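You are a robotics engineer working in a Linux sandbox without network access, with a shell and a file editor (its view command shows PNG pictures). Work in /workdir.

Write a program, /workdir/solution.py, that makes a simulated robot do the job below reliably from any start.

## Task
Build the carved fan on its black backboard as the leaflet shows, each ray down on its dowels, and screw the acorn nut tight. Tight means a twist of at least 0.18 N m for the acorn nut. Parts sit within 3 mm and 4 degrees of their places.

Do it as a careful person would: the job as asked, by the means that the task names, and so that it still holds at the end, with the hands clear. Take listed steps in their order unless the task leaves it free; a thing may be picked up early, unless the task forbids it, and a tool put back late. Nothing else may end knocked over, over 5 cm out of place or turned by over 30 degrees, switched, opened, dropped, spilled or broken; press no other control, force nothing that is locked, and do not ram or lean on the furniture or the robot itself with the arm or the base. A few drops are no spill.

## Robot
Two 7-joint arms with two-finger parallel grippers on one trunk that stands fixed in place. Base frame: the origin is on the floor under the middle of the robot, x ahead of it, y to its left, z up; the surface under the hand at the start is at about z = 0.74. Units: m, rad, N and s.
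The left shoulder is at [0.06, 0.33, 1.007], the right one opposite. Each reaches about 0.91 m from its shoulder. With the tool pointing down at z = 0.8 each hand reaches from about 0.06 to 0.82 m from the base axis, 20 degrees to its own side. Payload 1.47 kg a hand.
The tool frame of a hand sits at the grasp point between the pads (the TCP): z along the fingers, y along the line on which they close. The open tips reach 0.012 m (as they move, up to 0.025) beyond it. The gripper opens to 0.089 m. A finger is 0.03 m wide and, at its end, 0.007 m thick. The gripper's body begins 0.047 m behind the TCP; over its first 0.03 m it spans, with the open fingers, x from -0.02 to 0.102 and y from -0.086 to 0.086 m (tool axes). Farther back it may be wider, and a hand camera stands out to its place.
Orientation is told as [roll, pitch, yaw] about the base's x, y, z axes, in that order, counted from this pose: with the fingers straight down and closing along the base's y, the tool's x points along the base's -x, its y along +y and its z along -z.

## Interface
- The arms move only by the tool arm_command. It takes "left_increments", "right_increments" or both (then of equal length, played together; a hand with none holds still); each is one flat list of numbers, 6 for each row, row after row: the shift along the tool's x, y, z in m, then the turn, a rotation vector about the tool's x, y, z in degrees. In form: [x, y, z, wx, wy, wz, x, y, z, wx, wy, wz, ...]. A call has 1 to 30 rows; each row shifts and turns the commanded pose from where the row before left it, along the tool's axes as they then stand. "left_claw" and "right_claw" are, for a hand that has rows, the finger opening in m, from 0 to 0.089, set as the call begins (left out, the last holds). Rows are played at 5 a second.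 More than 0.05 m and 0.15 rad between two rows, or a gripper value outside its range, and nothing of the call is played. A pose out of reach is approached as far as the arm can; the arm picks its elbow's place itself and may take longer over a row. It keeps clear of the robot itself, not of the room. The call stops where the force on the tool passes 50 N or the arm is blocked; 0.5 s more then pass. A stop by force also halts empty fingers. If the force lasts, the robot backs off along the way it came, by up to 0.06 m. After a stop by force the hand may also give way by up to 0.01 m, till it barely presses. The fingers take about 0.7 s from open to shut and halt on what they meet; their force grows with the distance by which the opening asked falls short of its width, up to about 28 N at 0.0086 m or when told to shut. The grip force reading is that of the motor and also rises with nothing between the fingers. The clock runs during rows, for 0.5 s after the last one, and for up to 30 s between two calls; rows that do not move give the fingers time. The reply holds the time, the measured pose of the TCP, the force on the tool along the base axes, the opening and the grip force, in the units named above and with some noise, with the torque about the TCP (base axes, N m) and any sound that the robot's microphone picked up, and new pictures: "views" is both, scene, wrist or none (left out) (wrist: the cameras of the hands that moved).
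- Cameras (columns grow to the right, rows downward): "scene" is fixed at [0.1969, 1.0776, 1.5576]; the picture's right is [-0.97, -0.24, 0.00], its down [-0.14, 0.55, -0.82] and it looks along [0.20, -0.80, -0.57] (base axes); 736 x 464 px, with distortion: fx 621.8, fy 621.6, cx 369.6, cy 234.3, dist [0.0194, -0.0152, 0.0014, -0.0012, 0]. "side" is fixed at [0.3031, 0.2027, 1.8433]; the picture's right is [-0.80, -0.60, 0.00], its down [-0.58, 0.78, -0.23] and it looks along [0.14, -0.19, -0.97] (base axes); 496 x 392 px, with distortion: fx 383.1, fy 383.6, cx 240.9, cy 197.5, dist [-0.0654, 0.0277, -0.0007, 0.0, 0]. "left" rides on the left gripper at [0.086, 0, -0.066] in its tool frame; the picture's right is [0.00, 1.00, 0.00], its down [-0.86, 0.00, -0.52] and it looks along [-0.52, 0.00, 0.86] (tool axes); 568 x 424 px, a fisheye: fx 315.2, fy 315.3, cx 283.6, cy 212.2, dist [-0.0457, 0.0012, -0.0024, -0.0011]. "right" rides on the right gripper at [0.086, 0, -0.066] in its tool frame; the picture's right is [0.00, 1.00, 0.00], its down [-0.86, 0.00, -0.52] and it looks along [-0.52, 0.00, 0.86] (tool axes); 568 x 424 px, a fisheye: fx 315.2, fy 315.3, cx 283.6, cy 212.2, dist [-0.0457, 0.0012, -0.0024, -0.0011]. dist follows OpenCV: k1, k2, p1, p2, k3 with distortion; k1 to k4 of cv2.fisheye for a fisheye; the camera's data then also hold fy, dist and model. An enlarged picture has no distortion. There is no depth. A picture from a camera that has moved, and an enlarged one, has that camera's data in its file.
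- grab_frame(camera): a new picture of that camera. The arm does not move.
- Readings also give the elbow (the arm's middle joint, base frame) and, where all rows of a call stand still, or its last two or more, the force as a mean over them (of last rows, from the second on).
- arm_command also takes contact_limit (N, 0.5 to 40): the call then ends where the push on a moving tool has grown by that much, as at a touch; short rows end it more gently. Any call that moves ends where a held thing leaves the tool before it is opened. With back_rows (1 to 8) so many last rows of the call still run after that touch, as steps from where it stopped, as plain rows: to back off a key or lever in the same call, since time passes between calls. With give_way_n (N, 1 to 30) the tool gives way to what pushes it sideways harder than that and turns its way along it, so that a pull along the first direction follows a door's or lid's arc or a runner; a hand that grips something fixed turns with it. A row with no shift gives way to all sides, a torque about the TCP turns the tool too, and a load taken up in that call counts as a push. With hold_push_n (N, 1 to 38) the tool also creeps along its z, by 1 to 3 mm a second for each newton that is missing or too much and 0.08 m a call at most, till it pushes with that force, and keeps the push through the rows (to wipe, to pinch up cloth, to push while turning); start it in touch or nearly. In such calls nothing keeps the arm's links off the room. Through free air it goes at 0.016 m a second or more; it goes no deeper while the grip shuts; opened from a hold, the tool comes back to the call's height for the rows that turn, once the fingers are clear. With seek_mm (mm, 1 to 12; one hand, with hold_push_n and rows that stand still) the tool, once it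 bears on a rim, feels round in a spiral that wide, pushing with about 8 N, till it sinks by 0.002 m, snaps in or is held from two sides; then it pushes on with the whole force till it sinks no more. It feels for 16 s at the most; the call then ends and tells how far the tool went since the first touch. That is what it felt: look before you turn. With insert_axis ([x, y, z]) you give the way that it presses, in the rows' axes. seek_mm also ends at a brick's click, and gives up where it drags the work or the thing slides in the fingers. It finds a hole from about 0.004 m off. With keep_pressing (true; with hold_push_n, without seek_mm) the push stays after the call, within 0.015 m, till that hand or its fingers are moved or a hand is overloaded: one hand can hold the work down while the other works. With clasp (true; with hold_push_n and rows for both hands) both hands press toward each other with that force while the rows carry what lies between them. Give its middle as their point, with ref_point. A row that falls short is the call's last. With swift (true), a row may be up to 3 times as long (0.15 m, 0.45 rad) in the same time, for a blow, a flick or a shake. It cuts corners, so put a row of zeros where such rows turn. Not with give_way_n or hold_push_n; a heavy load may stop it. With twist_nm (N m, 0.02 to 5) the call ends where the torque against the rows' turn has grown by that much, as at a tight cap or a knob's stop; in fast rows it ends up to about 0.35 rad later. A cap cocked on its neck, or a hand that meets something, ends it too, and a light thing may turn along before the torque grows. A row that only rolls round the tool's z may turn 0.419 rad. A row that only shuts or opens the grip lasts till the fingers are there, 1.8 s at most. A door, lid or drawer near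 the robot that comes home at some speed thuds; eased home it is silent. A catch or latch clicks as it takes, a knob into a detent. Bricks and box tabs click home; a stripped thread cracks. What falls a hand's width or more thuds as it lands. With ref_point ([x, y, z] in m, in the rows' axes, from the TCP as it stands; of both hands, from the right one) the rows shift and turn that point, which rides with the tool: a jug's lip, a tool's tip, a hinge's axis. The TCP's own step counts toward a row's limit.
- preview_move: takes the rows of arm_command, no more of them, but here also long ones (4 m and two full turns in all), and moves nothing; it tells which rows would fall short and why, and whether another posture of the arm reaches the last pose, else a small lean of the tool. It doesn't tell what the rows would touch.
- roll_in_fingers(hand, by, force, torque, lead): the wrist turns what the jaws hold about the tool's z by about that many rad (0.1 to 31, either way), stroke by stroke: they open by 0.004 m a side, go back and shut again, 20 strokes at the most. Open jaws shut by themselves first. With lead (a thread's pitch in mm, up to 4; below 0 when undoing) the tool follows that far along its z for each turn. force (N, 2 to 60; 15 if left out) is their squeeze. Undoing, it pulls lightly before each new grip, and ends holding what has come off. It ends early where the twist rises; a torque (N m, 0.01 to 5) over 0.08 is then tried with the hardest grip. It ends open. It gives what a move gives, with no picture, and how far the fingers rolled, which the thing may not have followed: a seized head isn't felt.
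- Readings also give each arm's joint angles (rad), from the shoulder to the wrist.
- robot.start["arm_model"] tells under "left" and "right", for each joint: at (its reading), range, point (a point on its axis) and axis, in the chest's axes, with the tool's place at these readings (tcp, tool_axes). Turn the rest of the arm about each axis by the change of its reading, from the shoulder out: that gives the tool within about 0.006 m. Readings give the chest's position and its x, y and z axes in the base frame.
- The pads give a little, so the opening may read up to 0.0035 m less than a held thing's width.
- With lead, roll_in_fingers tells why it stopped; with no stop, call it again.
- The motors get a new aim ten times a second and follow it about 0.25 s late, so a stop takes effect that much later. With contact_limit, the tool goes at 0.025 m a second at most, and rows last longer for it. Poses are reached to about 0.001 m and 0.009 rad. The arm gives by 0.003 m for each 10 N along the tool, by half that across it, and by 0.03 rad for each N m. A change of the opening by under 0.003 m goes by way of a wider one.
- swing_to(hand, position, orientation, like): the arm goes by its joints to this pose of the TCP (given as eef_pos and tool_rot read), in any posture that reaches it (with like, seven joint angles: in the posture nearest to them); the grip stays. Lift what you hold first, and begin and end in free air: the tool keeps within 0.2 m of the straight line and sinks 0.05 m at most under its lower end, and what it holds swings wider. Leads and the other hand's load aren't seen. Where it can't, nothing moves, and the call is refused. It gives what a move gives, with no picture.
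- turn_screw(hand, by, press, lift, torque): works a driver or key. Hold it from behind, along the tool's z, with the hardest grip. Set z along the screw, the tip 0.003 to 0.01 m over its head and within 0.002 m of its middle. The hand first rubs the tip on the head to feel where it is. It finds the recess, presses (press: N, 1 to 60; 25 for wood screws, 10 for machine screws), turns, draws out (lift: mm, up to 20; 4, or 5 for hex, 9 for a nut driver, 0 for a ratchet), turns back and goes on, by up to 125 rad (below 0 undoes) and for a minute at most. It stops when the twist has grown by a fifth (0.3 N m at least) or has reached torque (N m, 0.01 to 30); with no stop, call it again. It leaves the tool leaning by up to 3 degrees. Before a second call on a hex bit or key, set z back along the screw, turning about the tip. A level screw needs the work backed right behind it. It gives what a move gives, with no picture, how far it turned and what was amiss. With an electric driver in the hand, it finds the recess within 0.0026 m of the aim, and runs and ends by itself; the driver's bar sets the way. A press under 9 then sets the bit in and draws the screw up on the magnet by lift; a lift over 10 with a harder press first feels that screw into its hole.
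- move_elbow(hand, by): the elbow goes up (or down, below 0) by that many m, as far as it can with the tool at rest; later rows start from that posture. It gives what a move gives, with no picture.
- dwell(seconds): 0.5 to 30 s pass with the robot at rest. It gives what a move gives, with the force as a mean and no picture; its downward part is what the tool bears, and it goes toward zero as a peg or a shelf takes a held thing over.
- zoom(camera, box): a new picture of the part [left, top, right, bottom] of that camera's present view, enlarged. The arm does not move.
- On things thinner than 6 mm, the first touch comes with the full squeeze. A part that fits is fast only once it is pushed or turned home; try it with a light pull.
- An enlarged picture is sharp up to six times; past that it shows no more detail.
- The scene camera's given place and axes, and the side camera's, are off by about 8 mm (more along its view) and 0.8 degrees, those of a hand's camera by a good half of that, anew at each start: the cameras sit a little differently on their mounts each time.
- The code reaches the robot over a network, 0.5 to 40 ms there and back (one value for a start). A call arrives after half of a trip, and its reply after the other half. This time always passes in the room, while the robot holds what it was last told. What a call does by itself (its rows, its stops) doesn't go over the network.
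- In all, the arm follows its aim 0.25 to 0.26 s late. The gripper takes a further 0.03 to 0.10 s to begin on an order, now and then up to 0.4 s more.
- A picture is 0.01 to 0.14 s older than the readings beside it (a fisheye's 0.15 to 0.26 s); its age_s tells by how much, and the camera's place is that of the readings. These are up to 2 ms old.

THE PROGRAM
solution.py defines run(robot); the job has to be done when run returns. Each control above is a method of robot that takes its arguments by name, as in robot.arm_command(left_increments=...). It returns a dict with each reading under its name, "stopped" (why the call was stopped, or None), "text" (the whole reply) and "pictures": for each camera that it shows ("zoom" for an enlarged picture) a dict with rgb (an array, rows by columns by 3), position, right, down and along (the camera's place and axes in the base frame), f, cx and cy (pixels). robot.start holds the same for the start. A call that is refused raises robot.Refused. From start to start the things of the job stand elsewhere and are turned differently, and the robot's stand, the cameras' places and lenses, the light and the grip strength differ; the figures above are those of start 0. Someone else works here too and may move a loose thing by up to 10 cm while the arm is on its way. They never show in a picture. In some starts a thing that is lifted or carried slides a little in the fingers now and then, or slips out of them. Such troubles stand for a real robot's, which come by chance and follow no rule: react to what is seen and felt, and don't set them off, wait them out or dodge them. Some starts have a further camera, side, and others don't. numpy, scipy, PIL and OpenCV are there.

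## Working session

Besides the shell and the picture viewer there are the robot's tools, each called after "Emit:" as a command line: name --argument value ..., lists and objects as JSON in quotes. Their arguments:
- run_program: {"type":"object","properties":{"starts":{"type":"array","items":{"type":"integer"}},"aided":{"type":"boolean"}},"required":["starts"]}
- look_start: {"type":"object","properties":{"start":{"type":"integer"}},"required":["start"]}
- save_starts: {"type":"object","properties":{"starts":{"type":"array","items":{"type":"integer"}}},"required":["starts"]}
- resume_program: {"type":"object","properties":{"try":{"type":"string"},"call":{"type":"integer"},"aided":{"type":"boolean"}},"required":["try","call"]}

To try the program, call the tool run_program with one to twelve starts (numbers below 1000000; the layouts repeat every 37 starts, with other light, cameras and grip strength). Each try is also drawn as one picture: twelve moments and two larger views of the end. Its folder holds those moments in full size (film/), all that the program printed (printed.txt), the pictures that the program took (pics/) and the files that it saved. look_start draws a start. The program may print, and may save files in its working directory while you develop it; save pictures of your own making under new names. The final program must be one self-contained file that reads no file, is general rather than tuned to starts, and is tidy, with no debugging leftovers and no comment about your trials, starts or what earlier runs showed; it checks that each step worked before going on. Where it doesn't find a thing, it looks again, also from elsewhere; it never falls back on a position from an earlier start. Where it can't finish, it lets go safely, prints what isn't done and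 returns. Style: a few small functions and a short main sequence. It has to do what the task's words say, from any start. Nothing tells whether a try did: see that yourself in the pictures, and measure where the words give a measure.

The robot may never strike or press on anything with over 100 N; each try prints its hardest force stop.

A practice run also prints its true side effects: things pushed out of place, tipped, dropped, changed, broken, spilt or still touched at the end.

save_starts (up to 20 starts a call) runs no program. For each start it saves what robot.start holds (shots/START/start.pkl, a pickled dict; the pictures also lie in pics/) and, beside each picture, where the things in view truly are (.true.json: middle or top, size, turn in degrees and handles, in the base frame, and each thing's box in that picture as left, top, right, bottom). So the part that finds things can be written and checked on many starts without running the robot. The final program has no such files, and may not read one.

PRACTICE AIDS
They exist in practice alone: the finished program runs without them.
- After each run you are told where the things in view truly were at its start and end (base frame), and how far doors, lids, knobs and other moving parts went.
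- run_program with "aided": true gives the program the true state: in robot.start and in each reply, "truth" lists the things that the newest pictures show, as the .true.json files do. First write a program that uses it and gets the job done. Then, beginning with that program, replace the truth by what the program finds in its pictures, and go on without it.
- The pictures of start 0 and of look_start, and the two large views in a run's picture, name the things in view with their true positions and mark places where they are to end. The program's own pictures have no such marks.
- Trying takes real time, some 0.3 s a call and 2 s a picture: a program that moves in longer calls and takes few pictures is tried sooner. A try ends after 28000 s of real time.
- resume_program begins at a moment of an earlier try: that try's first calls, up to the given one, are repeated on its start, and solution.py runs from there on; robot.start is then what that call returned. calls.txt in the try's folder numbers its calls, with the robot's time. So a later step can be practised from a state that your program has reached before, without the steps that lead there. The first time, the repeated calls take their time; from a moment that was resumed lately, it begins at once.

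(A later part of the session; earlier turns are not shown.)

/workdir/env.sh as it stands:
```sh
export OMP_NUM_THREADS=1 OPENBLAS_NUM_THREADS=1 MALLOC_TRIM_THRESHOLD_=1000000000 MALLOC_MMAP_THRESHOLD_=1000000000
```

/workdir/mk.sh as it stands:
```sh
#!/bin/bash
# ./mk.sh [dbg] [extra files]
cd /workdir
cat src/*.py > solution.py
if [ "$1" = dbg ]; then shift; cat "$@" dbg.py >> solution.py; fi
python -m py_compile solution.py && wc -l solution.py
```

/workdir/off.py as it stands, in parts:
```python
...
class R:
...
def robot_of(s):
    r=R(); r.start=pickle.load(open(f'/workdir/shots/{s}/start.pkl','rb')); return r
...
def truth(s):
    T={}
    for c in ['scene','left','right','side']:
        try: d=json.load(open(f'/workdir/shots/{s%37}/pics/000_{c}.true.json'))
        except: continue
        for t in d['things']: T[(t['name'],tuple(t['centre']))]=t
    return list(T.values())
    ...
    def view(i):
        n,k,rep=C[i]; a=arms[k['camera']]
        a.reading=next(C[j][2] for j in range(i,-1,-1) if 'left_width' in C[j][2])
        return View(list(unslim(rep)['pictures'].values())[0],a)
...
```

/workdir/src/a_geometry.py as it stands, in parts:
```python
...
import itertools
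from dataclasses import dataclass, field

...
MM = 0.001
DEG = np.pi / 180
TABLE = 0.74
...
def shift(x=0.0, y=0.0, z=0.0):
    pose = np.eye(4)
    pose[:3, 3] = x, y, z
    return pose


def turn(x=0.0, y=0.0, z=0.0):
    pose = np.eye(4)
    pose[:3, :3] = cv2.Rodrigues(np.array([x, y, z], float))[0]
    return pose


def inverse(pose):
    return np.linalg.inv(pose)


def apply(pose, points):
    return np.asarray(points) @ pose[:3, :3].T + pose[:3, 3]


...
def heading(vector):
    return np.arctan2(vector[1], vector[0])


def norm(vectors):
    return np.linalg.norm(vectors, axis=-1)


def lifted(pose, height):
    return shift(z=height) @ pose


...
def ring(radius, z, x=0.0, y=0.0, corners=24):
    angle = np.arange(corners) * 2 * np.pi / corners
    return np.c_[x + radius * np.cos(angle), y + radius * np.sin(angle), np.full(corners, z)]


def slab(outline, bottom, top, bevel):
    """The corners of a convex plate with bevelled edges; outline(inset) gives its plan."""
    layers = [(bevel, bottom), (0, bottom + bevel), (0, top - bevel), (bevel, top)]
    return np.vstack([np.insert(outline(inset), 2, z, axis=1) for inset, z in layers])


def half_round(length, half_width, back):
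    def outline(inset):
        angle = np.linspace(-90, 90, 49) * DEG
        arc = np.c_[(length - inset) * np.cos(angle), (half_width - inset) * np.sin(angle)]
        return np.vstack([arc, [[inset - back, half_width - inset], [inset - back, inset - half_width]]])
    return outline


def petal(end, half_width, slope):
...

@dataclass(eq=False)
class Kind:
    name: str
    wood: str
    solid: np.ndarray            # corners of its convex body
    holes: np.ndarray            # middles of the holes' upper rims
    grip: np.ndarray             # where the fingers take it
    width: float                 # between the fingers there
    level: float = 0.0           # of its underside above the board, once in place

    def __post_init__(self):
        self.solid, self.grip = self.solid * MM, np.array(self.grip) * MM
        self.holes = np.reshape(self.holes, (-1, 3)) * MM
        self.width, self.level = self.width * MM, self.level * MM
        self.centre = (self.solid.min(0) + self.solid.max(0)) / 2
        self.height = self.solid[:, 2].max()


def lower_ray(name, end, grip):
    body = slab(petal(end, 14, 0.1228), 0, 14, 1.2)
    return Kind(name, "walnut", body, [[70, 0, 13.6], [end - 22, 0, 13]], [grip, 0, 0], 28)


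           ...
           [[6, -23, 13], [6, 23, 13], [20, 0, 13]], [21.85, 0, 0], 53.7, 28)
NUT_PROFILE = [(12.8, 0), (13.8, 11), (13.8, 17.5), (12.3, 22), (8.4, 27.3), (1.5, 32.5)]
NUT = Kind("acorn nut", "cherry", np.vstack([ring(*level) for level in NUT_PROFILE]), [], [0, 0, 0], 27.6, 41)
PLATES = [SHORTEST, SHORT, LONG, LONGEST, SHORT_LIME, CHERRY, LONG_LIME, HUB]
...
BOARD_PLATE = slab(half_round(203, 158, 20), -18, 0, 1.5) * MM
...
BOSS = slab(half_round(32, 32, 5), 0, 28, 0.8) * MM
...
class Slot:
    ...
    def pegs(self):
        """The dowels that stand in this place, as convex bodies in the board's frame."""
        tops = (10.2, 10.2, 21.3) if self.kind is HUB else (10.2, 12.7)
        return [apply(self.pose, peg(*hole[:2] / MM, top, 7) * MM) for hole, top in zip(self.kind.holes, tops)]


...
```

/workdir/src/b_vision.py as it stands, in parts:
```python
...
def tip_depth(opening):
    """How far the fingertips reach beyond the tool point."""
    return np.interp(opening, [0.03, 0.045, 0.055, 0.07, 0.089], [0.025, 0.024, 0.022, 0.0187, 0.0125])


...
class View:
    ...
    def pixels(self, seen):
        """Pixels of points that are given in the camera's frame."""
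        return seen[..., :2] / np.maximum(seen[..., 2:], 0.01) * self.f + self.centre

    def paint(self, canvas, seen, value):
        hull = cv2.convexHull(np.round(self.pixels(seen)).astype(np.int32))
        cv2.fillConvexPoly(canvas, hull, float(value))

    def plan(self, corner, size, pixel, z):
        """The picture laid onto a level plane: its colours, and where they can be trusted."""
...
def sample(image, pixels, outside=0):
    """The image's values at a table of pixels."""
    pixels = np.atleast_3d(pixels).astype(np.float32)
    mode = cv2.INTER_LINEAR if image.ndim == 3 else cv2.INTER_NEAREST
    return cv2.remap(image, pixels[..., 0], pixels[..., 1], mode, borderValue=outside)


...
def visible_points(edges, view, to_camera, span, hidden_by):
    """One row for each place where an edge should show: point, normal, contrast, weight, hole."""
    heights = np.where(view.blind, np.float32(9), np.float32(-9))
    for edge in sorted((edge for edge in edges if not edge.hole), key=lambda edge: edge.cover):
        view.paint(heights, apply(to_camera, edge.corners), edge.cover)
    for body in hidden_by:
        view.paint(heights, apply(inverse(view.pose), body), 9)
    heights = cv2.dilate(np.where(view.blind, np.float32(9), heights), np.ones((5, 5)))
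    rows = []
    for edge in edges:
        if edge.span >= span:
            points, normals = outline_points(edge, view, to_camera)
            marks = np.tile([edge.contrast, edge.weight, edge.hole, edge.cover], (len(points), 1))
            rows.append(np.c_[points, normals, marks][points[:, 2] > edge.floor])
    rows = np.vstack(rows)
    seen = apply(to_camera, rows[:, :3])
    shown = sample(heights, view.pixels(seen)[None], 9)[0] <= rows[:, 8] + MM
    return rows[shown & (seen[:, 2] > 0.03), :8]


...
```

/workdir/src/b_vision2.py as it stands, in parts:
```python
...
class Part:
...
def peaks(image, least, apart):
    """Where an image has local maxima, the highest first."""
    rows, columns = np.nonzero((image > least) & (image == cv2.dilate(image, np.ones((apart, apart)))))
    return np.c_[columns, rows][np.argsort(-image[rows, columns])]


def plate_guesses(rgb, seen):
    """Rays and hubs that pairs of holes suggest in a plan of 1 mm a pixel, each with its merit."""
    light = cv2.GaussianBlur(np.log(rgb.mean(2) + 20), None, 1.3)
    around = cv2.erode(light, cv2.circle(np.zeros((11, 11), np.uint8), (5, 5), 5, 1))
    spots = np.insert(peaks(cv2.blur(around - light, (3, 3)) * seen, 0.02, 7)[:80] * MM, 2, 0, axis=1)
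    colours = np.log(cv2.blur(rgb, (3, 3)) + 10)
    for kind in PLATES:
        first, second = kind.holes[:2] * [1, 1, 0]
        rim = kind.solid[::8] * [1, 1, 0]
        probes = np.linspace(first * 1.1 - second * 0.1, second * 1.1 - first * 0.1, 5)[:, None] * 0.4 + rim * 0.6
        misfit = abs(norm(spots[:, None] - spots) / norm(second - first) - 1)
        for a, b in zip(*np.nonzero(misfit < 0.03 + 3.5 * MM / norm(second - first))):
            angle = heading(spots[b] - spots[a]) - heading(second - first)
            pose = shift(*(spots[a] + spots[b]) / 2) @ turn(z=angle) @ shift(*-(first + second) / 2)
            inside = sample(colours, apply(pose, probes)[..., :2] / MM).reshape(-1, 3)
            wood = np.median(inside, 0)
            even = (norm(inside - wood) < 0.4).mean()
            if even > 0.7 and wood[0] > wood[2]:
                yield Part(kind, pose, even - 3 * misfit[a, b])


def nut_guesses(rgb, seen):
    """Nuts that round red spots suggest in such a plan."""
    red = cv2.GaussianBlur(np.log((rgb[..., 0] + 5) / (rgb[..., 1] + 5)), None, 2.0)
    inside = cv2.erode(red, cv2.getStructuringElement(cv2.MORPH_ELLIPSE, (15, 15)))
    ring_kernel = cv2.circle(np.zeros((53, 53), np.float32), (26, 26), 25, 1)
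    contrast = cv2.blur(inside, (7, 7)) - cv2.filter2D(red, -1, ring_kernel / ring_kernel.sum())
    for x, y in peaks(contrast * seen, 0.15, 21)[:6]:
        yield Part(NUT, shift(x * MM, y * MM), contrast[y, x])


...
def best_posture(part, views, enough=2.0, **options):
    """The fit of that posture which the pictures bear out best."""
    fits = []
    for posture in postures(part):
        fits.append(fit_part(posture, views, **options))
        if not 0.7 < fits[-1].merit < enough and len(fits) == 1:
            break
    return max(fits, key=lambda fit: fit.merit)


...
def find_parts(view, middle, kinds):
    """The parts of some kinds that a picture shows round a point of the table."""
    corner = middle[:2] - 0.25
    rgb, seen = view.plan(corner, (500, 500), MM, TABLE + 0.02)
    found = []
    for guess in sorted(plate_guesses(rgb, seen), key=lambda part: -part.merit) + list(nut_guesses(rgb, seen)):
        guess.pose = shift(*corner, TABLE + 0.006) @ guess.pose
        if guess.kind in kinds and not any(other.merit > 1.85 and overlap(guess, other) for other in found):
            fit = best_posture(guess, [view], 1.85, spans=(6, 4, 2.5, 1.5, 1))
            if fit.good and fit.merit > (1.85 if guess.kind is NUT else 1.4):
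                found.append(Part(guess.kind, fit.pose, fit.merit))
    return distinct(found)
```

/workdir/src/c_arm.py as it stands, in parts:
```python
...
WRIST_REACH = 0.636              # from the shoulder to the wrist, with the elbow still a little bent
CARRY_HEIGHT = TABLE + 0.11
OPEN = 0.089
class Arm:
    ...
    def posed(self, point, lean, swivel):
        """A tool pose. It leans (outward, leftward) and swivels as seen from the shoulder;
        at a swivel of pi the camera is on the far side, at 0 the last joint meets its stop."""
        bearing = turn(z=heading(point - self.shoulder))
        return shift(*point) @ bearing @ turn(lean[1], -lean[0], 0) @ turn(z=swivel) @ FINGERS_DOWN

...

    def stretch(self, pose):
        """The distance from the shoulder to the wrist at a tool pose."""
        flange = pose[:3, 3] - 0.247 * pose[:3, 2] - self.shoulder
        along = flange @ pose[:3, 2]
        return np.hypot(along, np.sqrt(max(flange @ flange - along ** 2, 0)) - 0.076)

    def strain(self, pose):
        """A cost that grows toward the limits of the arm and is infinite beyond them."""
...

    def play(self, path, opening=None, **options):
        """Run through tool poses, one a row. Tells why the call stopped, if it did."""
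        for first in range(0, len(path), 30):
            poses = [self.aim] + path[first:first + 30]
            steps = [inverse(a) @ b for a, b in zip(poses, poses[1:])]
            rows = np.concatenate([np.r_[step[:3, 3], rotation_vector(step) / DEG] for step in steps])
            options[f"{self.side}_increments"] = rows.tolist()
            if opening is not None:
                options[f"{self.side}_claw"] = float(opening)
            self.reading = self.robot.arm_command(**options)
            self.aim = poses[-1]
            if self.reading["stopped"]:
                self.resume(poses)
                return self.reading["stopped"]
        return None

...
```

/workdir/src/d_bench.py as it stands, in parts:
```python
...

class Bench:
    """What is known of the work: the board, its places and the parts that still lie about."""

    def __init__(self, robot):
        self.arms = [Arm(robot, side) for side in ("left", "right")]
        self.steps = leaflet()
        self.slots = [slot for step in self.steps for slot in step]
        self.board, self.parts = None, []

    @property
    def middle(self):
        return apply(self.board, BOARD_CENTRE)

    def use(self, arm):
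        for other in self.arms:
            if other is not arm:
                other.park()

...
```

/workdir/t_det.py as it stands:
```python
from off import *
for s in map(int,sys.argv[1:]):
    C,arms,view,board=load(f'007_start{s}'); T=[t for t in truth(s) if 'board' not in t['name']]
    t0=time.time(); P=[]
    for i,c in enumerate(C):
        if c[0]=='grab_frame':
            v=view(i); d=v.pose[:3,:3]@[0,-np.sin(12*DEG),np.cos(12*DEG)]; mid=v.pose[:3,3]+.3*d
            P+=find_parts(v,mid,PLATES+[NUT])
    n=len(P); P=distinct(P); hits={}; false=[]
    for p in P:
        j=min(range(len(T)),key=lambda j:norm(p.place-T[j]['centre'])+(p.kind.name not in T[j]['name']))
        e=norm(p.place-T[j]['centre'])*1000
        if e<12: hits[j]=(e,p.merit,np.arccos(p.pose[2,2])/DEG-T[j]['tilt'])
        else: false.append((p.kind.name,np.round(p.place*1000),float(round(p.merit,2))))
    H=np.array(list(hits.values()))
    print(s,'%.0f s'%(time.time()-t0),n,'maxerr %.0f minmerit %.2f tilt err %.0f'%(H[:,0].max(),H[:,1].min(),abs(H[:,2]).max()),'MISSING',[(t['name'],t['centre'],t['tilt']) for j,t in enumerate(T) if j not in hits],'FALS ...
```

View /workdir/v/a.png

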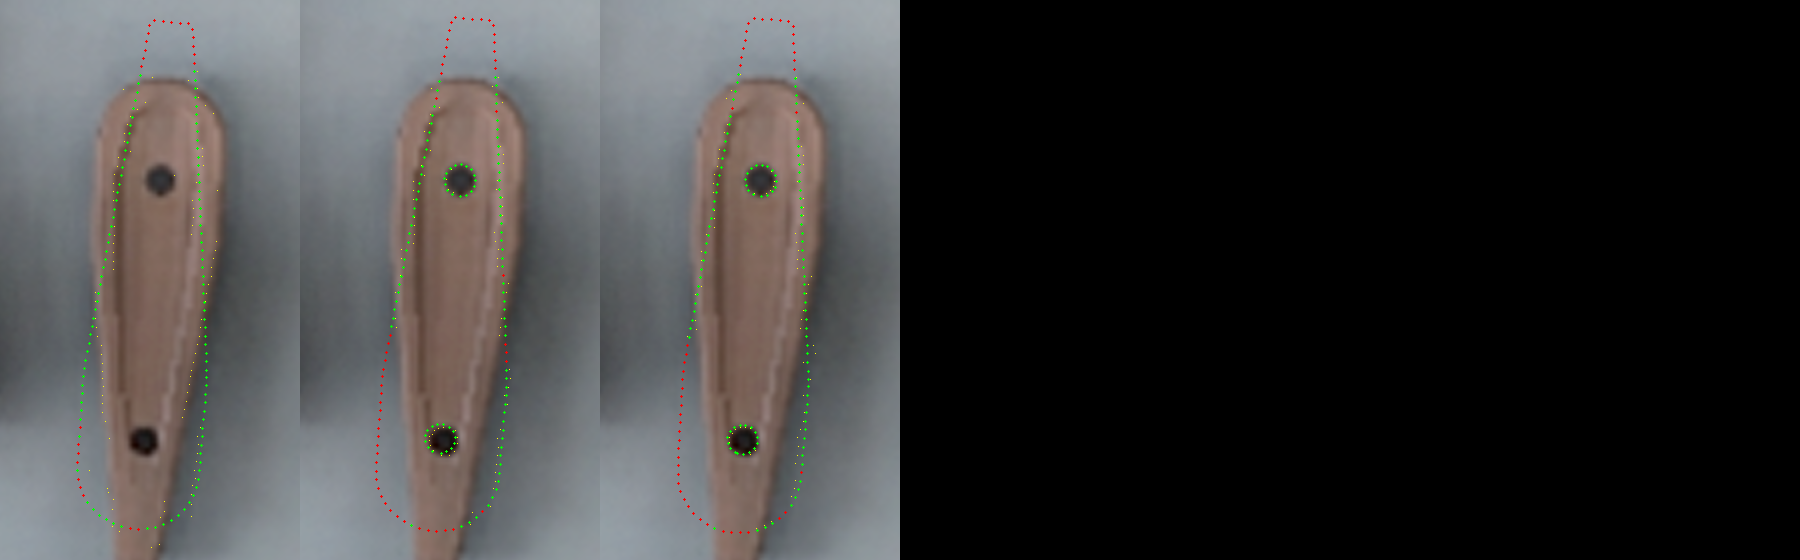

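```bash
cd /workdir; . env.sh
python - <<'E'
s=open('src/b_vision2.py').read()
i=s.index('def plate_guesses'); j=s.index('def nut_guesses')
s=s[:i]+'''def rim_probes(kind):
    """Places just inside and just outside a part's plan."""
    corners = cv2.convexHull(kind.solid[:, :2].astype(np.float32))[:, 0]
    corners = np.vstack([corners, corners[0]])
    ends = np.r_[0, np.cumsum(norm(np.diff(corners, axis=0)))]
    x, y = (np.interp(np.arange(40) / 40 * ends[-1], ends, column) for column in corners.T)
    outward = np.c_[np.roll(y, -1) - np.roll(y, 1), np.roll(x, 1) - np.roll(x, -1), 0 * x]
    return np.c_[x, y, 0 * x] + np.multiply.outer([-3 * MM, 7 * MM], outward / norm(outward)[:, None])


def plate_guesses(rgb, seen):
    """Rays and hubs that pairs of holes suggest in a plan of 1 mm a pixel."""
    light = cv2.GaussianBlur(np.log(rgb.mean(2) + 20), None, 1.3)
    around = cv2.erode(light, cv2.circle(np.zeros((11, 11), np.uint8), (5, 5), 5, 1))
    spots = np.insert(peaks(cv2.blur(around - light, (3, 3)) * seen, 0.02, 7)[:80] * MM, 2, 0, axis=1)
    colours, guesses = np.log(cv2.blur(rgb, (3, 3)) + 10), []
    for kind in PLATES:
        (first, second), probes = kind.holes[:2] * [1, 1, 0], rim_probes(kind)
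        misfit = abs(norm(spots[:, None] - spots) - norm(second - first))
        for a, b in zip(*np.nonzero(misfit < 0.03 * norm(second - first) + 3.5 * MM)):
            angle = heading(spots[b] - spots[a]) - heading(second - first)
            pose = shift(*(spots[a] + spots[b]) / 2) @ turn(z=angle) @ shift(*-(first + second) / 2)
            inside, outside = sample(colours, apply(pose, probes)[..., :2] / MM)
            wood = np.median(inside, 0)
            merit = (norm(inside - wood) < 0.5).mean() * np.minimum(norm(outside - wood) / 0.2, 1).mean()
            if merit > 0.35 and wood[0] > wood[2] + 0.05:
                guesses.append(Part(kind, pose, merit - 20 * misfit[a, b]))
    return sorted(guesses, key=lambda part: -part.merit)[:50]


'''+s[j:]
s=s.replace("sorted(plate_guesses(rgb, seen), key=lambda part: -part.merit) + list(nut_guesses(rgb, seen))","plate_guesses(rgb, seen) + nut_guesses(rgb, seen)")
s=s.replace('''    for x, y in peaks(contrast * seen, 0.15, 21)[:6]:
        yield Part(NUT, shift(x * MM, y * MM), contrast[y, x])''','''    return [Part(NUT, shift(*spot * MM)) for spot in peaks(contrast * seen, 0.15, 21)[:8]]''')
s=s.replace("if not 0.7 < fits[-1].merit < enough and len(fits) == 1:","if not 0.9 < fits[0].merit < enough:")
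open('src/b_vision2.py','w').write(s)
s=open('src/b_vision.py').read()
s=s.replace('''    heights = np.where(view.blind, np.float32(9), np.float32(-9))
    for edge in sorted((edge for edge in edges if not edge.hole), key=lambda edge: edge.cover):
        view.paint(heights, apply(to_camera, edge.corners), edge.cover)
    for body in hidden_by:
        view.paint(heights, apply(inverse(view.pose), body), 9)
    heights = cv2.dilate(np.where(view.blind, np.float32(9), heights), np.ones((5, 5)))
''','''    heights = np.zeros_like(view.blind)
    for edge in sorted((edge for edge in edges if not edge.hole), key=lambda edge: edge.cover):
        view.paint(heights, apply(to_camera, edge.corners), edge.cover / MM)
    for body in hidden_by:
        view.paint(heights, apply(inverse(view.pose), body), 255)
    heights = cv2.dilate(np.maximum(heights, 255 * view.blind), np.ones((5, 5)))
''')
s=s.replace("shown = sample(heights, view.pixels(seen)[None], 9)[0] <= rows[:, 8] + MM","shown = sample(heights, view.pixels(seen)[None], 255)[0] <= rows[:, 8] / MM + 1")
open('src/b_vision.py','w').write(s)
E
python t_det.py 2 3 7 9 10 & python t_det.py 11 24 30 34 36; wait
```

```text
2 25 s 40 maxerr 7 minmerit 1.82 tilt err 11 MISSING [] FALSE []
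3 27 s 39 maxerr 4 minmerit 1.70 tilt err 6 MISSING [] FALSE []
7 25 s 33 maxerr 4 minmerit 1.81 tilt err 11 MISSING [] FALSE []
9 23 s 38 maxerr 4 minmerit 1.72 tilt err 8 MISSING [] FALSE []
10 24 s 38 maxerr 5 minmerit 1.56 tilt err 12 MISSING [] FALSE []
11 31 s 37 maxerr 7 minmerit 1.77 tilt err 6 MISSING [] FALSE []
24 28 s 37 maxerr 5 minmerit 1.78 tilt err 8 MISSING [] FALSE []
30 24 s 33 maxerr 6 minmerit 1.85 tilt err 6 MISSING [] FALSE []
34 25 s 35 maxerr 7 minmerit 1.68 tilt err 11 MISSING [] FALSE []
36 31 s 36 maxerr 7 minmerit 1.80 tilt err 7 MISSING [] FALSE []
```

```bash
cd /workdir; . env.sh
python - <<'E'
s=open('src/c_arm.py').read()
i=s.index('    def stretch'); j=s.index('    def play')
s=s[:i]+'''    def strain(self, poses):
        """A cost for each tool pose, which grows toward the arm's limits and is infinite beyond them."""
        ahead, along, reach = poses[..., :3, 0], poses[..., :3, 2], poses[..., :3, 3] - self.shoulder
        flange = reach - 0.247 * along
        stretch = np.hypot((flange * along).sum(-1), norm(np.cross(flange, along)) - 0.076)
        facing = ahead[..., :2] + along[..., :2] * ahead[..., 2:] / (1.0001 - along[..., 2:])
        distance = norm(reach[..., :2])
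        twist = np.arccos(np.clip((facing * reach[..., :2]).sum(-1) / distance, -1, 1)) / DEG
        cost = np.maximum(stretch - 0.61, 0) * 40 + np.maximum(twist - 100, 0) / 40
        return np.where((stretch < WRIST_REACH) & (twist < 145) & (distance > 0.22), cost, np.inf)

'''+s[j:]
s=s.replace("CARRY_HEIGHT = TABLE + 0.11","CARRY_HEIGHT = TABLE + 0.12")
open('src/c_arm.py','w').write(s)

s=open('src/a_geometry.py').read()
s=s.replace('''    grip: np.ndarray             # where the fingers take it
    width: float                 # between the fingers there
''','''    grips: np.ndarray            # where along x the fingers may take it, the best place first
    width: float                 # between the fingers there
''')
s=s.replace("self.solid, self.grip = self.solid * MM, np.array(self.grip) * MM","self.solid, self.grips = self.solid * MM, np.array(self.grips) * MM")
s=s.replace("    wood: str\n","")
i=s.index('def lower_ray'); j=s.index('NUT_PROFILE')
s=s[:i]+'''def lower_ray(name, end):
    grips = [x for x in (126, 134, 118, 142, 150) if x < end - 12]
    return Kind(name, slab(petal(end, 14, 0.1228), 0, 14, 1.2), [[70, 0, 13.6], [end - 22, 0, 13]], grips, 28)


def upper_ray(name, end):
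    grips = [x for x in (117, 124, 110, 132, 140) if x < end - 11]
    return Kind(name, slab(petal(end, 17, 0.1484), 0, 14, 1.2), [[64, 0, 13.6], [end / 2 + 26, 0, 13]], grips, 34, 14)


SHORTEST, SHORT = lower_ray("shortest walnut ray", 150), lower_ray("short walnut ray", 164)
LONG, LONGEST = lower_ray("long walnut ray", 178), lower_ray("longest walnut ray", 192)
SHORT_LIME, LONG_LIME = upper_ray("short lime ray", 136), upper_ray("long lime ray", 164)
CHERRY = upper_ray("middle cherry ray", 150)
HUB = Kind("hub", slab(half_round(48.7, 48.7, 5), 0, 13, 1.2),
           [[6, -23, 13], [6, 23, 13], [20, 0, 13]], [21.85], 53.7, 28)
'''+s[j:]
s=s.replace('''NUT = Kind("acorn nut", "cherry", np.vstack([ring(*level) for level in NUT_PROFILE]), [], [0, 0, 0], 27.6, 41)''','''NUT = Kind("acorn nut", np.vstack([ring(*level) for level in NUT_PROFILE]), [], [0], 27.6, 41)''')
open('src/a_geometry.py','w').write(s)
E
cat > src/e_plan.py <<'E'
# ---------------------------------------------------------------- choosing how to take a part

@dataclass
class Move:
    cost: float
    arm: Arm
    pick: np.ndarray             # the tool's pose as the fingers shut
    opening: float               # of the fingers on the way there
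    held: np.ndarray             # the part's pose in the tool's frame after that
    drop: np.ndarray = None      # the tool's pose for putting it down, where it needs a new grip


def grips(kind):
    """Ways to hold a part: their costs, the places gripped, and the tool's poses seen from there."""
    nut, options = kind is NUT, []
    for x, flip, pitch in itertools.product(kind.grips, (0, 180)[:2 - nut],
                                            range(-20, 51, 10) if nut else range(-15, 36, 5)):
        place = shift(x, 0, kind.height / 2) @ turn(z=(flip + 90 * (kind is HUB)) * DEG)
        corner = np.sign(pitch) * 15 * MM
        tool = (shift(corner * (abs(pitch) / 45 - 1), 0, (2 + 3 * nut) * MM - kind.height / 2) @ turn(x=np.pi)
                @ turn(y=pitch * DEG) @ shift(corner, 0, -tip_depth(kind.width)))
        cost = abs(x - kind.grips[0]) / 0.06 + abs(pitch) / 50 + (pitch < 0) * 0.2 + flip / 600 * (kind is not HUB)
        options.append((cost, place, tool))
    return [np.array(column) for column in zip(*options)]


def liberties(kind):
    """Ways to come at a part askew, for the fingers to put right: cost, turn, opening and lost depth."""
    if kind is NUT:
        return [(abs(tip) / 20, turn(z=spin * DEG) @ turn(y=tip * DEG), kind.width + 0.014, 0)
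                for spin in range(0, 360, 30) for tip in (0, 20, -20)]
    options = []
    for room, roll, yaw in itertools.product((6, 3), (0, 6, -6, 12, -12), (0, 15, -15, 30, -30)):
        opening = kind.width / np.cos(yaw * DEG) + (30 * np.tan(abs(yaw) * DEG) + 2 * room) * MM
        cost = (6 - room) / 6 + abs(roll) / 12 + abs(yaw) / 15
        if opening < OPEN:
            options.append((cost, turn(z=yaw * DEG) @ turn(x=roll * DEG), opening, kind.width / 2 * abs(roll) * DEG))
    return options


def relief(bodies, corner, size, pixel, floor):
    """A map of the heights of some bodies."""
    heights = np.full(size[::-1], floor, np.float32)
    for body in sorted(bodies, key=lambda body: body[:, 2].max()):
        plan = np.round((body[:, :2] - corner) / pixel).astype(np.int32)
        cv2.fillConvexPoly(heights, cv2.convexHull(plan), max(floor, body[:, 2].max()))
    return heights


def intrusion(bodies, floor, middle):
    """A function that tells how deep the hand reaches into some bodies at each of some tool poses."""
    corner = middle[:2] - 0.25
    heights = cv2.dilate(relief(bodies, corner, (500, 500), MM, floor), np.ones((3, 3)))

    def depth(poses, opening):
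        fingers = [(x, side * (opening / 2 + out), tip_depth(opening) - back) for x, side, out, back in
                   itertools.product(np.linspace(-0.015, 0.015, 7), (1, -1), (0, 0.0035, 0.007), (0, 0.008, 0.016, 0.024))]
        hand = np.array(fingers + list(itertools.product((-0.025, 0.06, 0.105), (-0.03, 0, 0.03), [-0.042])))
        points = hand @ poses[:, :3, :3].transpose(0, 2, 1) + poses[:, None, :3, 3]
        return (sample(heights, (points[..., :2] - corner) / MM, floor) - points[..., 2]).max(1)
    return depth


def pick_options(bench, part, arm):
    """For each grip, the best way for an arm to take a part as it lies."""
    costs, places, tools = grips(part.kind)
    depth = intrusion(bench.bodies(part), max(TABLE, part.body[:, 2].min()), part.place)
    moves = [Move(np.inf, arm, None, 0, inverse(grip)) for grip in places @ tools]
    for extra, skew, opening, lost in liberties(part.kind):
        picks = part.pose @ places @ skew @ tools
        rise = np.maximum(depth(picks, opening) + 0.5 * MM, 0)
        picks[:, 2, 3] += rise
        total = costs + extra + rise / 0.003 + np.maximum(arm.strain(picks), arm.strain(lifted(picks, 0.08)))
        for move, cost, pick in zip(moves, np.where(rise + lost < 8.5 * MM, total, np.inf), picks):
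            if cost < move.cost:
                move.cost, move.pick, move.opening = cost, pick, opening
    return moves


def seat_costs(bench, slot, arm):
    """For each grip, what it costs an arm to set a part into its place."""
    _, places, tools = grips(slot.kind)
    goal = bench.board @ slot.pose
    if slot.kind is NUT:
        upright = tools[:, 2, 2] < -0.999
        return np.where(upright, arm.strain(arm.posed(goal[:3, 3], (0, 0), np.pi)), np.inf)
    seats = goal @ places @ tools
    depth = intrusion(bench.board_bodies(), TABLE, bench.middle)
    fouled = np.maximum(depth(seats, slot.kind.width), depth(seats, slot.kind.width + RELEASE)) > 0
    return np.where(fouled, np.inf, np.maximum(arm.strain(seats), arm.strain(lifted(seats, 0.08))))


def free_spots(bench, part):
    """Poses on the table in which a part would lie flat with room for the fingers."""
    taken = relief(bench.bodies(part), MAP_CORNER, MAP_SIZE, MAP_PIXEL, 0) > 0
    room = cv2.distanceTransform(np.uint8(~taken), cv2.DIST_L2, 3) * MAP_PIXEL
    table = relief([np.vstack(bench.seen_on_table)], MAP_CORNER, MAP_SIZE, MAP_PIXEL, 0) > 0
    plain = cv2.erode(bench.plain, np.ones((5, 5)))
    fitting = np.uint8((room > 0.022) & table & (plain > 0))
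    places = np.argwhere(fitting[::8, ::8].T) * 8 * MAP_PIXEL + MAP_CORNER
    probes, spots = rim_probes(part.kind)[0], []
    for angle in range(0, 360, 30):
        pose = shift(z=TABLE) @ turn(z=angle * DEG) @ shift(*-part.kind.centre[:2])
        if len(places):
            fits = sample(fitting, (places[:, None] + apply(pose, probes)[:, :2] - MAP_CORNER) / MAP_PIXEL).all(1)
            spots += [shift(*place) @ pose for place in places[fits]]
    return np.reshape(spots, (-1, 4, 4))


def plan_move(bench, part, slot, arms):
    """How one of some arms takes a part: for its place or, where no grip suits both ends, for a free spot."""
    seats = {arm: seat_costs(bench, slot, arm) for arm in bench.ready}
    picks = {arm: pick_options(bench, part, arm) for arm in arms}
    moves = [replace(move, cost=move.cost + seat) for arm in arms for move, seat in zip(picks[arm], seats[arm])
             if part.kind is not NUT or np.isfinite(move.cost) and move.pick[2, 2] < -0.999 and part.pose[2, 2] > 0.99]
    if min((move.cost for move in moves), default=np.inf) > REGRIP_COST:
        costs, places, tools = grips(part.kind)
        spots = free_spots(bench, part)
        drops = spots[:, None] @ places @ tools
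        strains = {arm: np.maximum(arm.strain(drops), arm.strain(lifted(drops, 0.08))) for arm in bench.ready}
        onward = np.min([(strains[arm] + costs + seats[arm]).min(1) for arm in bench.ready], axis=0)
        onward += REGRIP_COST + norm(spots[:, :3, 3] - bench.middle)
        for arm in arms if len(spots) else []:
            for move, drop, total in zip(picks[arm], drops.swapaxes(0, 1), strains[arm].T + onward):
                moves.append(replace(move, cost=move.cost + total.min(), drop=drop[total.argmin()]))
    best = min(moves, key=lambda move: move.cost, default=None)
    return best if best and np.isfinite(best.cost) else None


E
python - <<'E'
s=open('src/a_geometry.py').read()
s=s.replace("from dataclasses import dataclass, field","from dataclasses import dataclass, replace")
open('src/a_geometry.py','w').write(s)
s=open('src/e_plan.py').read()
s=s.replace('''@dataclass
class Move''','''RELEASE = 6 * MM                 # by which the fingers open to let go
REGRIP_COST = 2.5


@dataclass
class Move''')
open('src/e_plan.py','w').write(s)
s=open('src/d_bench.py').read()
s=s.replace('''class Bench:''','''MAP_CORNER, MAP_SIZE, MAP_PIXEL = np.array([-0.1, -1.1]), (600, 1100), 2 * MM


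class Bench:''')
s=s.replace('''        self.board, self.parts = None, []
''','''        self.ready = []              # the arms whose cameras are calibrated
        self.board, self.parts = None, []
        self.plain = np.zeros(MAP_SIZE[::-1], np.uint8)      # where the pictures show a bare surface
        self.seen_on_table = []
''')
s=s.replace('''    def use(self, arm):''','''    def board_bodies(self):
        bodies = [BOARD_PLATE, BOSS]
        for slot in self.slots:
            bodies += [apply(slot.pose, slot.kind.solid)] if slot.filled else slot.pegs()
        return [apply(self.board, body) for body in bodies]

    def bodies(self, but):
        return self.board_bodies() + [part.body for part in self.parts if part is not but]

    def use(self, arm):''')
open('src/d_bench.py','w').write(s)
E
cat > t_plan.py <<'E'
from off import *
KINDS=PLATES+[NUT]
def bench_of(s):
    b=Bench(robot_of(s)); b.ready=b.arms
    for t in truth(s):
        if 'board' in t['name']: b.board=shift(*t['centre'][:2],.758)@turn(z=(t['yaw']+90)*DEG)@shift(-.0915); continue
        k=[k for k in KINDS if k.name==t['name'] or (k is HUB and 'hub' in t['name'])][0]
        p=shift(*t['centre'])@turn(z=(t['yaw']+90*(k is HUB))*DEG)@(turn(y=t['tilt']*DEG) if k is NUT else np.eye(4))@shift(*-k.centre)
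        b.parts.append(Part(k,p))
    b.plain[:]=1; b.seen_on_table=b.bodies(None)
    return b
if __name__=='__main__':
  for s in map(int,sys.argv[1:]):
    b=bench_of(s); out=[]; t0=time.time()
    for step in b.steps:
        for slot in step:
            o=[(plan_move(b,p,slot,b.arms),p) for p in b.parts if p.kind is slot.kind]
            if all(m is None for m,p in o): out.append('!!'+slot.kind.name); b.parts.remove(o[0][1]); slot.filled=True; continue
            m,p=min([x for x in o if x[0]],key=lambda x:x[0].cost)
            g=inverse(m.held); pitch=np.arcsin(g[2,0])/DEG
            out.append('%s%s%.0f%s/%.1f'%(m.arm.side[0],'f' if g[0,0]<-.1 else '',pitch,'S' if m.drop is not None else '',m.cost))
            b.parts.remove(p); slot.filled=True
    print(s,' '.join(out),'%.0fs'%(time.time()-t0),flush=True)
E
python t_plan.py $(seq 0 18) > v/p1.txt & python t_plan.py $(seq 19 36) > v/p2.txt; wait; cat v/p1.txt v/p2.txt
```

```text
0 l-0/0.0 l-0/0.0 l-0/0.0 l-0/0.0 l-0/0.0 l-0/0.0 l-0/0.0 r-0/0.0 rf0/0.3 l-0/0.0 r-0/0.0 r-0/0.0 r-0/0.0 r-0/0.0 l-0/0.0 6s
1 l-0/0.0 lf0/1.2 l-0/0.0 l5/0.1 l-0/0.0 l-0/0.0 l-0/0.0 r20/0.4 rf0/0.3 l-0/0.0 r-0/0.0 r20/0.4 r15/0.3 r-0/0.8 l-0/0.0 14s
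2 l-0S/2.9 l30/0.6 lf5/0.4 l25/0.5 l-0/0.8 l10/0.3 l-0/0.0 r-0/0.1 r15/3.2 r-0/0.0 r15/0.3 r-0/0.0 r10/0.2 r-0/0.7 r-0/0.0 8s
3 l10/0.2 l10/0.2 l-0/0.0 l35/1.5 l5/0.1 l15/0.4 l10/0.2 l30/0.6 l35/1.5 l-0/0.0 l10/0.2 l25/0.5 rf0S/3.1 r30/0.8 r30S/3.2 13s
4 l-0/0.0 l-0/0.0 l-0/0.0 lf0S/2.9 l-0/0.0 l5/0.1 l5/0.1 l-0/0.0 r-0/0.0 l-0/0.0 l10/0.2 r25/2.4 rf-15/1.9 r-0/2.1 r-0/0.0 7s
5 l-0/0.0 l10/0.2 l-0/0.0 r10/0.2 l5/0.1 l20/0.5 l15/0.3 r5/0.2 r-0/0.0 r10/0.2 r-0/0.0 r10/0.2 r5/0.1 r-0/0.8 r-0/0.0 7s
6 l10/0.2 l10/0.2 l-0/0.0 l10/0.2 l5/0.1 l15/0.4 l10/0.2 l30/0.6 r-10/1.4 l-0/0.0 rf35S/4.7 r35/1.5 l5/1.9 r30/0.8 r-0S/2.6 8s
7 l-0/0.1 l20/0.4 l-0/0.0 l25/3.0 l15/0.5 r-0/0.8 l25/0.6 r-0/0.0 r20/0.4 l5/0.1 r-0/0.0 r5/0.1 r-0/0.0 r-0/0.0 l-0/0.0 6s
8 l-0/0.1 l-0/0.0 l-0/0.0 r-0/0.0 l-0/0.0 l5/0.2 l5/0.1 r-0/0.0 r-0/0.0 r-0/0.0 r-0/0.0 r-0/0.0 r-0/0.0 r-0/0.6 r-0/0.0 6s
9 l10/0.3 l35/0.7 r15/0.3 l35/0.9 l35/0.8 l35/1.0 l35/0.9 l-0/0.0 r-0/0.0 r15/0.3 r-0/0.1 r15/0.3 r10/2.0 r5/0.5 r30S/3.2 6s
10 l-0/0.0 l-0/0.0 l-0/0.0 lf0S/2.9 l-0/0.0 l-0/0.0 l-0/0.0 lf0/0.3 l20/0.5 l-0/0.0 l-0/0.0 l-0/0.0 l-0/0.5 l-0/0.0 l40S/3.4 7s
11 l-0/0.0 l-0/0.0 l-0/0.0 r-0/0.0 l-0/0.0 l-0/0.0 l-0/0.0 r5/0.1 r-0/0.0 l-0/0.0 l-0/0.0 r5/0.1 rf0/1.2 r-0/0.0 r-0/0.0 7s
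12 r10/0.2 l35/0.7 r15/0.3 lf0S/2.9 r30/0.7 l35/1.0 l35/0.9 r10/0.2 r30/0.7 r15/0.3 r-0/0.0 r15/2.4 rf0S/3.1 r5/0.1 r20S/3.1 9s
13 l10/0.2 lf0S/2.9 l-0/0.0 lf0S/3.2 l15/0.4 l20/0.6 l20/0.5 r25/0.5 rf0/0.3 l5/0.1 l20/0.4 r25/0.5 r25/1.3 r-5/0.8 r20S/3.0 6s
14 l10/0.2 l10/0.2 l-0/0.0 lf20S/3.7 l5/0.3 lf0S/3.4 l15/0.3 r35/0.7 r35/3.7 l5/0.2 r35/0.9 r35/0.7 r35/0.7 r15/0.3 l-0/0.5 8s
15 l-0/0.2 l10/0.2 l-0/0.0 r-0/0.0 l-0/0.0 l15/0.4 l10/0.2 r-0/0.0 r5/0.1 r-0/0.0 rf0/0.9 r-0/0.0 r-0/0.0 r-0/0.0 r-0/0.0 6s
16 l-0/0.1 l20/0.4 r5/0.1 lf0S/2.9 r5/0.2 l25/0.6 l25/0.6 r-0/0.0 rf0/0.3 r5/0.1 r-0/0.0 r5/0.1 r-0/0.0 r-0/0.0 r10S/2.8 7s
17 l10/0.2 rf0/0.3 l-0/0.0 lf15S/3.5 l5/0.3 l15/0.5 l15/0.3 rf0S/2.9 rf15/0.8 r35/0.7 rf0S/3.2 r35/0.7 r35/0.7 r20S/3.1 r-0/0.9 9s
18 l-0/0.0 l10/0.2 l-0/0.0 l15/1.6 l5/0.1 l20/0.5 l15/0.3 r5/0.2 r-0/0.0 r10/0.2 r-0/0.0 r10/0.2 r5/0.1 r15/0.8 r10S/2.8 7s
19 l-0/0.1 lf0/1.3 l-0/0.0 l-0/2.9 l-0/0.0 l-0/0.0 l-0/0.0 r15/0.3 r-0/0.0 l-0/0.0 r-0/0.0 r15/0.3 r5/0.1 r-0/0.8 r10S/2.8 9s
20 l10/0.2 l25/0.5 l5/0.1 l25/0.5 l25/0.6 l30/0.7 lf0S/3.5 r20/0.4 r-0/0.1 r20/0.4 r10/0.2 r20/0.4 r15/0.3 r30S/4.8 r-0/0.0 8s
21 l-0/0.0 l-0/0.0 l-0/0.0 l-0/1.6 l-0/0.0 l-0/0.0 l-0/0.0 l20/0.4 r-0/0.0 l-0/0.5 r35/1.0 l15/0.3 r30/0.6 r10/0.2 r-0/0.6 7s
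22 l-0/0.0 l10/0.2 l-0/0.0 lf0S/2.9 l5/0.1 l20/0.5 l15/0.3 r5/0.1 r-0/1.5 l-0/0.0 r-0/0.0 r10/0.2 r5/0.1 r-0/0.1 r-0/0.0 6s
23 l-0/0.1 lf0S/2.9 r-0/0.0 l-0/1.1 l-0/0.0 l-0/0.0 l-0/0.0 r-0/0.0 r-0/0.0 l-0/0.0 r-0/0.0 r-0/0.0 r-0/0.0 r-0/0.0 r-0/0.0 7s
24 l-0/0.0 l-0/0.0 l-0/0.0 l-0/1.9 l-0/0.0 l-0/0.0 l-0/0.0 r5/0.1 r-0/0.0 l-0/0.0 l-0/0.0 r5/0.1 rf0/1.1 r-0/0.0 l-0/0.0 10s
25 l-0/0.1 l-0/0.0 l-0/0.0 r-0/0.0 l-0/0.0 l5/0.2 l5/0.1 r-0/0.0 rf0/0.3 r-0/0.0 r-0/0.0 r-0/0.0 rf0/1.3 r-0/0.0 l-0/0.0 7s
26 l10/0.2 l20/0.4 l-0/0.0 l25/0.5 l5/0.3 l15/0.5 l15/0.3 r35/0.7 r35/2.6 l-0/0.0 rf0S/3.2 r35/0.7 r35/0.7 r15/0.3 r-0/0.9 9s
27 l-0/0.1 l20/0.4 l-0/0.0 r-0/0.0 r15/0.4 l25/0.6 l25/0.6 r-0/0.0 rf0/0.3 r5/0.1 rf0/0.9 r5/0.1 r-0/0.9 r-0/0.4 r10S/2.8 7s
28 l-0/0.0 l10/0.2 l-0/0.0 r10/0.2 l5/0.1 l20/0.5 l15/0.3 r5/0.1 r-0/0.0 r10/0.2 r-0/0.1 r10/0.2 r5/0.1 r-0/0.0 r10S/2.8 6s
29 l-0/0.0 l-0/0.0 l-0/0.0 lf0S/3.0 l-0/0.0 l5/0.1 l5/0.1 l-0/0.1 rf0/0.3 l-15/2.2 r-0/2.0 r25/0.5 rf-15/1.9 r-0/0.7 r-0/0.0 8s
30 l-0/0.0 l-0/0.0 l-0/0.0 l5/0.1 l-0/0.0 l-0/0.0 l-0/0.0 l15/0.3 rf0/0.3 l-0/0.0 r-0/0.0 r15/0.3 r5/0.1 l-0/0.4 l10S/4.3 7s
31 l-0/0.1 l-0/0.0 l-0/0.0 l-0/2.8 l-0/0.0 l-0/0.0 l-0/0.0 r-0/0.0 r-0/0.0 l-0/0.0 r-0/0.0 r-0/0.0 r-0/0.0 r-0/0.0 r-0/0.0 7s
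32 l10/0.2 lf10/3.5 l-0/0.0 lf5S/3.2 l5/0.1 l15/2.4 l10/0.2 l-0/0.0 r-10/1.4 l-0/0.0 l5/1.9 r35/1.6 rf0S/3.1 r30/0.6 r-0S/2.6 11s
33 l10/0.2 l25/0.5 l5/0.1 l25/0.5 l25/0.6 l30/0.7 l30/0.7 l-0/0.0 r5/0.1 l15/0.3 r10/0.2 r20/0.4 r15/1.2 r-0/0.0 r-0/0.0 7s
34 l-0/0.1 l-0/0.0 l-0/0.0 l5/1.3 l-0/0.0 l5/0.2 l5/0.1 r-0/0.0 r-0/0.0 r-0/0.0 r-0/0.0 r-0/0.0 r-0/0.0 r-0/0.0 r20S/3.0 7s
35 l-0/0.0 lf0/1.3 r15/0.3 l-0/2.0 l-0/0.0 l-0/0.0 l-0/0.0 l-0/0.0 r-0/0.0 r15/0.3 l-0/0.3 r15/0.3 rf-5/1.4 r15/0.3 r-0/0.0 7s
36 l-0/0.1 l-0/1.2 l-0/0.0 l5/0.6 lf0/1.0 rf15/1.7 l5/0.1 r-0/0.0 rf0/0.3 r-0/0.0 r-0/0.0 r-0/0.0 r-0/0.0 r-0/0.0 r-0/0.0 7s
```

```bash
cd /workdir; wc -l src/*.py
sed -n '/def play/,$p' src/c_arm.py | head -75
```

```text
  170 src/a_geometry.py
  271 src/b_vision.py
  111 src/b_vision2.py
  160 src/c_arm.py
   89 src/d_bench.py
  133 src/e_plan.py
  934 total
    def play(self, path, opening=None, **options):
        """Run through tool poses, one a row. Tells why the call stopped, if it did."""
        for first in range(0, len(path), 30):
            poses = [self.aim] + path[first:first + 30]
            steps = [inverse(a) @ b for a, b in zip(poses, poses[1:])]
            rows = np.concatenate([np.r_[step[:3, 3], rotation_vector(step) / DEG] for step in steps])
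            options[f"{self.side}_increments"] = rows.tolist()
            if opening is not None:
                options[f"{self.side}_claw"] = float(opening)
            self.reading = self.robot.arm_command(**options)
            self.aim = poses[-1]
            if self.reading["stopped"]:
                self.resume(poses)
                return self.reading["stopped"]
        return None

    def resume(self, poses):
        """After a stop the commanded pose lies on the rows' line, as far as the tool got."""
        here = self.pose
        line = [between(a, b, share) for a, b in zip(poses, poses[1:]) for share in np.linspace(0, 1, 11)]
        nearest = min(line, key=lambda pose: gap(pose, here))
        self.aim = nearest if gap(nearest, here) < 3 * MM else here

    def glide(self, goal, step=0.02, ease=True, **options):
        """Go straight to a pose, by so many metres a row."""
        rows = max(norm(goal[:3, 3] - self.aim[:3, 3]) / step, norm(rotation_vector(inverse(self.aim) @ goal)) / 0.1)
        return self.play([between(self.aim, goal, share) for share in shares(rows, ease)], **options)

    def rise(self, height=CARRY_HEIGHT, **options):
        if self.aim[2, 3] < height - 2 * MM:
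            return self.glide(lifted(self.aim, height - self.aim[2, 3]), ease=False, **options)
        return None

    def travel(self, goal, **options):
        """Go through free air, turning the hand the way round that its last joint allows."""
        lean, swivel = self.stance(self.aim)
        joint = np.pi + self.outward * self.reading[f"{self.side}_joint angles"][6]
        swivel += 2 * np.pi * np.round((joint - swivel) / (2 * np.pi))
        first, last = np.r_[self.aim[:3, 3], lean, swivel], np.r_[goal[:3, 3], *self.stance(goal)]

        def at(share):
            state = first + share * (last - first)
            return self.posed(state[:3], state[3:5], state[5])

        probes = [at(share) for share in np.linspace(0, 1, 21)]
        rows = 20 * max(norm(rotation_vector(inverse(a) @ b)) for a, b in zip(probes, probes[1:])) / 0.14
        rows = max(rows, norm(last[:3] - first[:3]) / 0.045)
        return self.play([at(share) for share in shares(rows, True)], **options)

    def squeeze(self, opening):
        return self.play([self.aim], opening)

    def look(self):
        return View(self.robot.grab_frame(camera=self.side)["pictures"][self.side], self)

    def zoom(self, points):
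        """An enlarged picture round some points of the room."""
        seen = apply(inverse(self.pose @ self.mount), points)
        off_axis = np.arctan2(norm(seen[:, :2]), seen[:, 2])
        pixels = seen[:, :2] * (self.lens["f"] * off_axis / (norm(seen[:, :2]) + 1e-9))[:, None]
        limit = np.array(self.lens["rgb"].shape[1::-1]) * [0.36, 0.45]
        low, high = np.clip(pixels.min(0) - 12, -limit, limit - 60), np.clip(pixels.max(0) + 12, 60 - limit, limit)
        box = np.r_[low, high] + [self.lens["cx"], self.lens["cy"]] * 2
        return View(self.robot.zoom(camera=self.side, box=box.round().tolist())["pictures"]["zoom"], self)

    def viewpoint(self, target, distance, swivel=np.pi, slant=0.0):
        """The easiest tool pose from which the camera sees a point clear of the fingers,
        at about this swivel and this slant from straight above; None if there is none."""
        sight = self.mount[:3, :3] @ [0, -np.sin(12 * DEG), np.cos(12 * DEG)]
        options = []
        for change, outward, aside in itertools.product((0, -30, 30, -60, 60), range(-20, 51, 10), (-15, 0, 15)):
            pose = self.posed(target, np.array([outward, aside]) * DEG, swivel + change * DEG)
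            pose = pose @ shift(*-(self.mount[:3, 3] + distance * sight))
            seen_at = np.arccos(-pose[2, :3] @ sight)
            if pose[2, 3] > CARRY_HEIGHT - 0.01:
```

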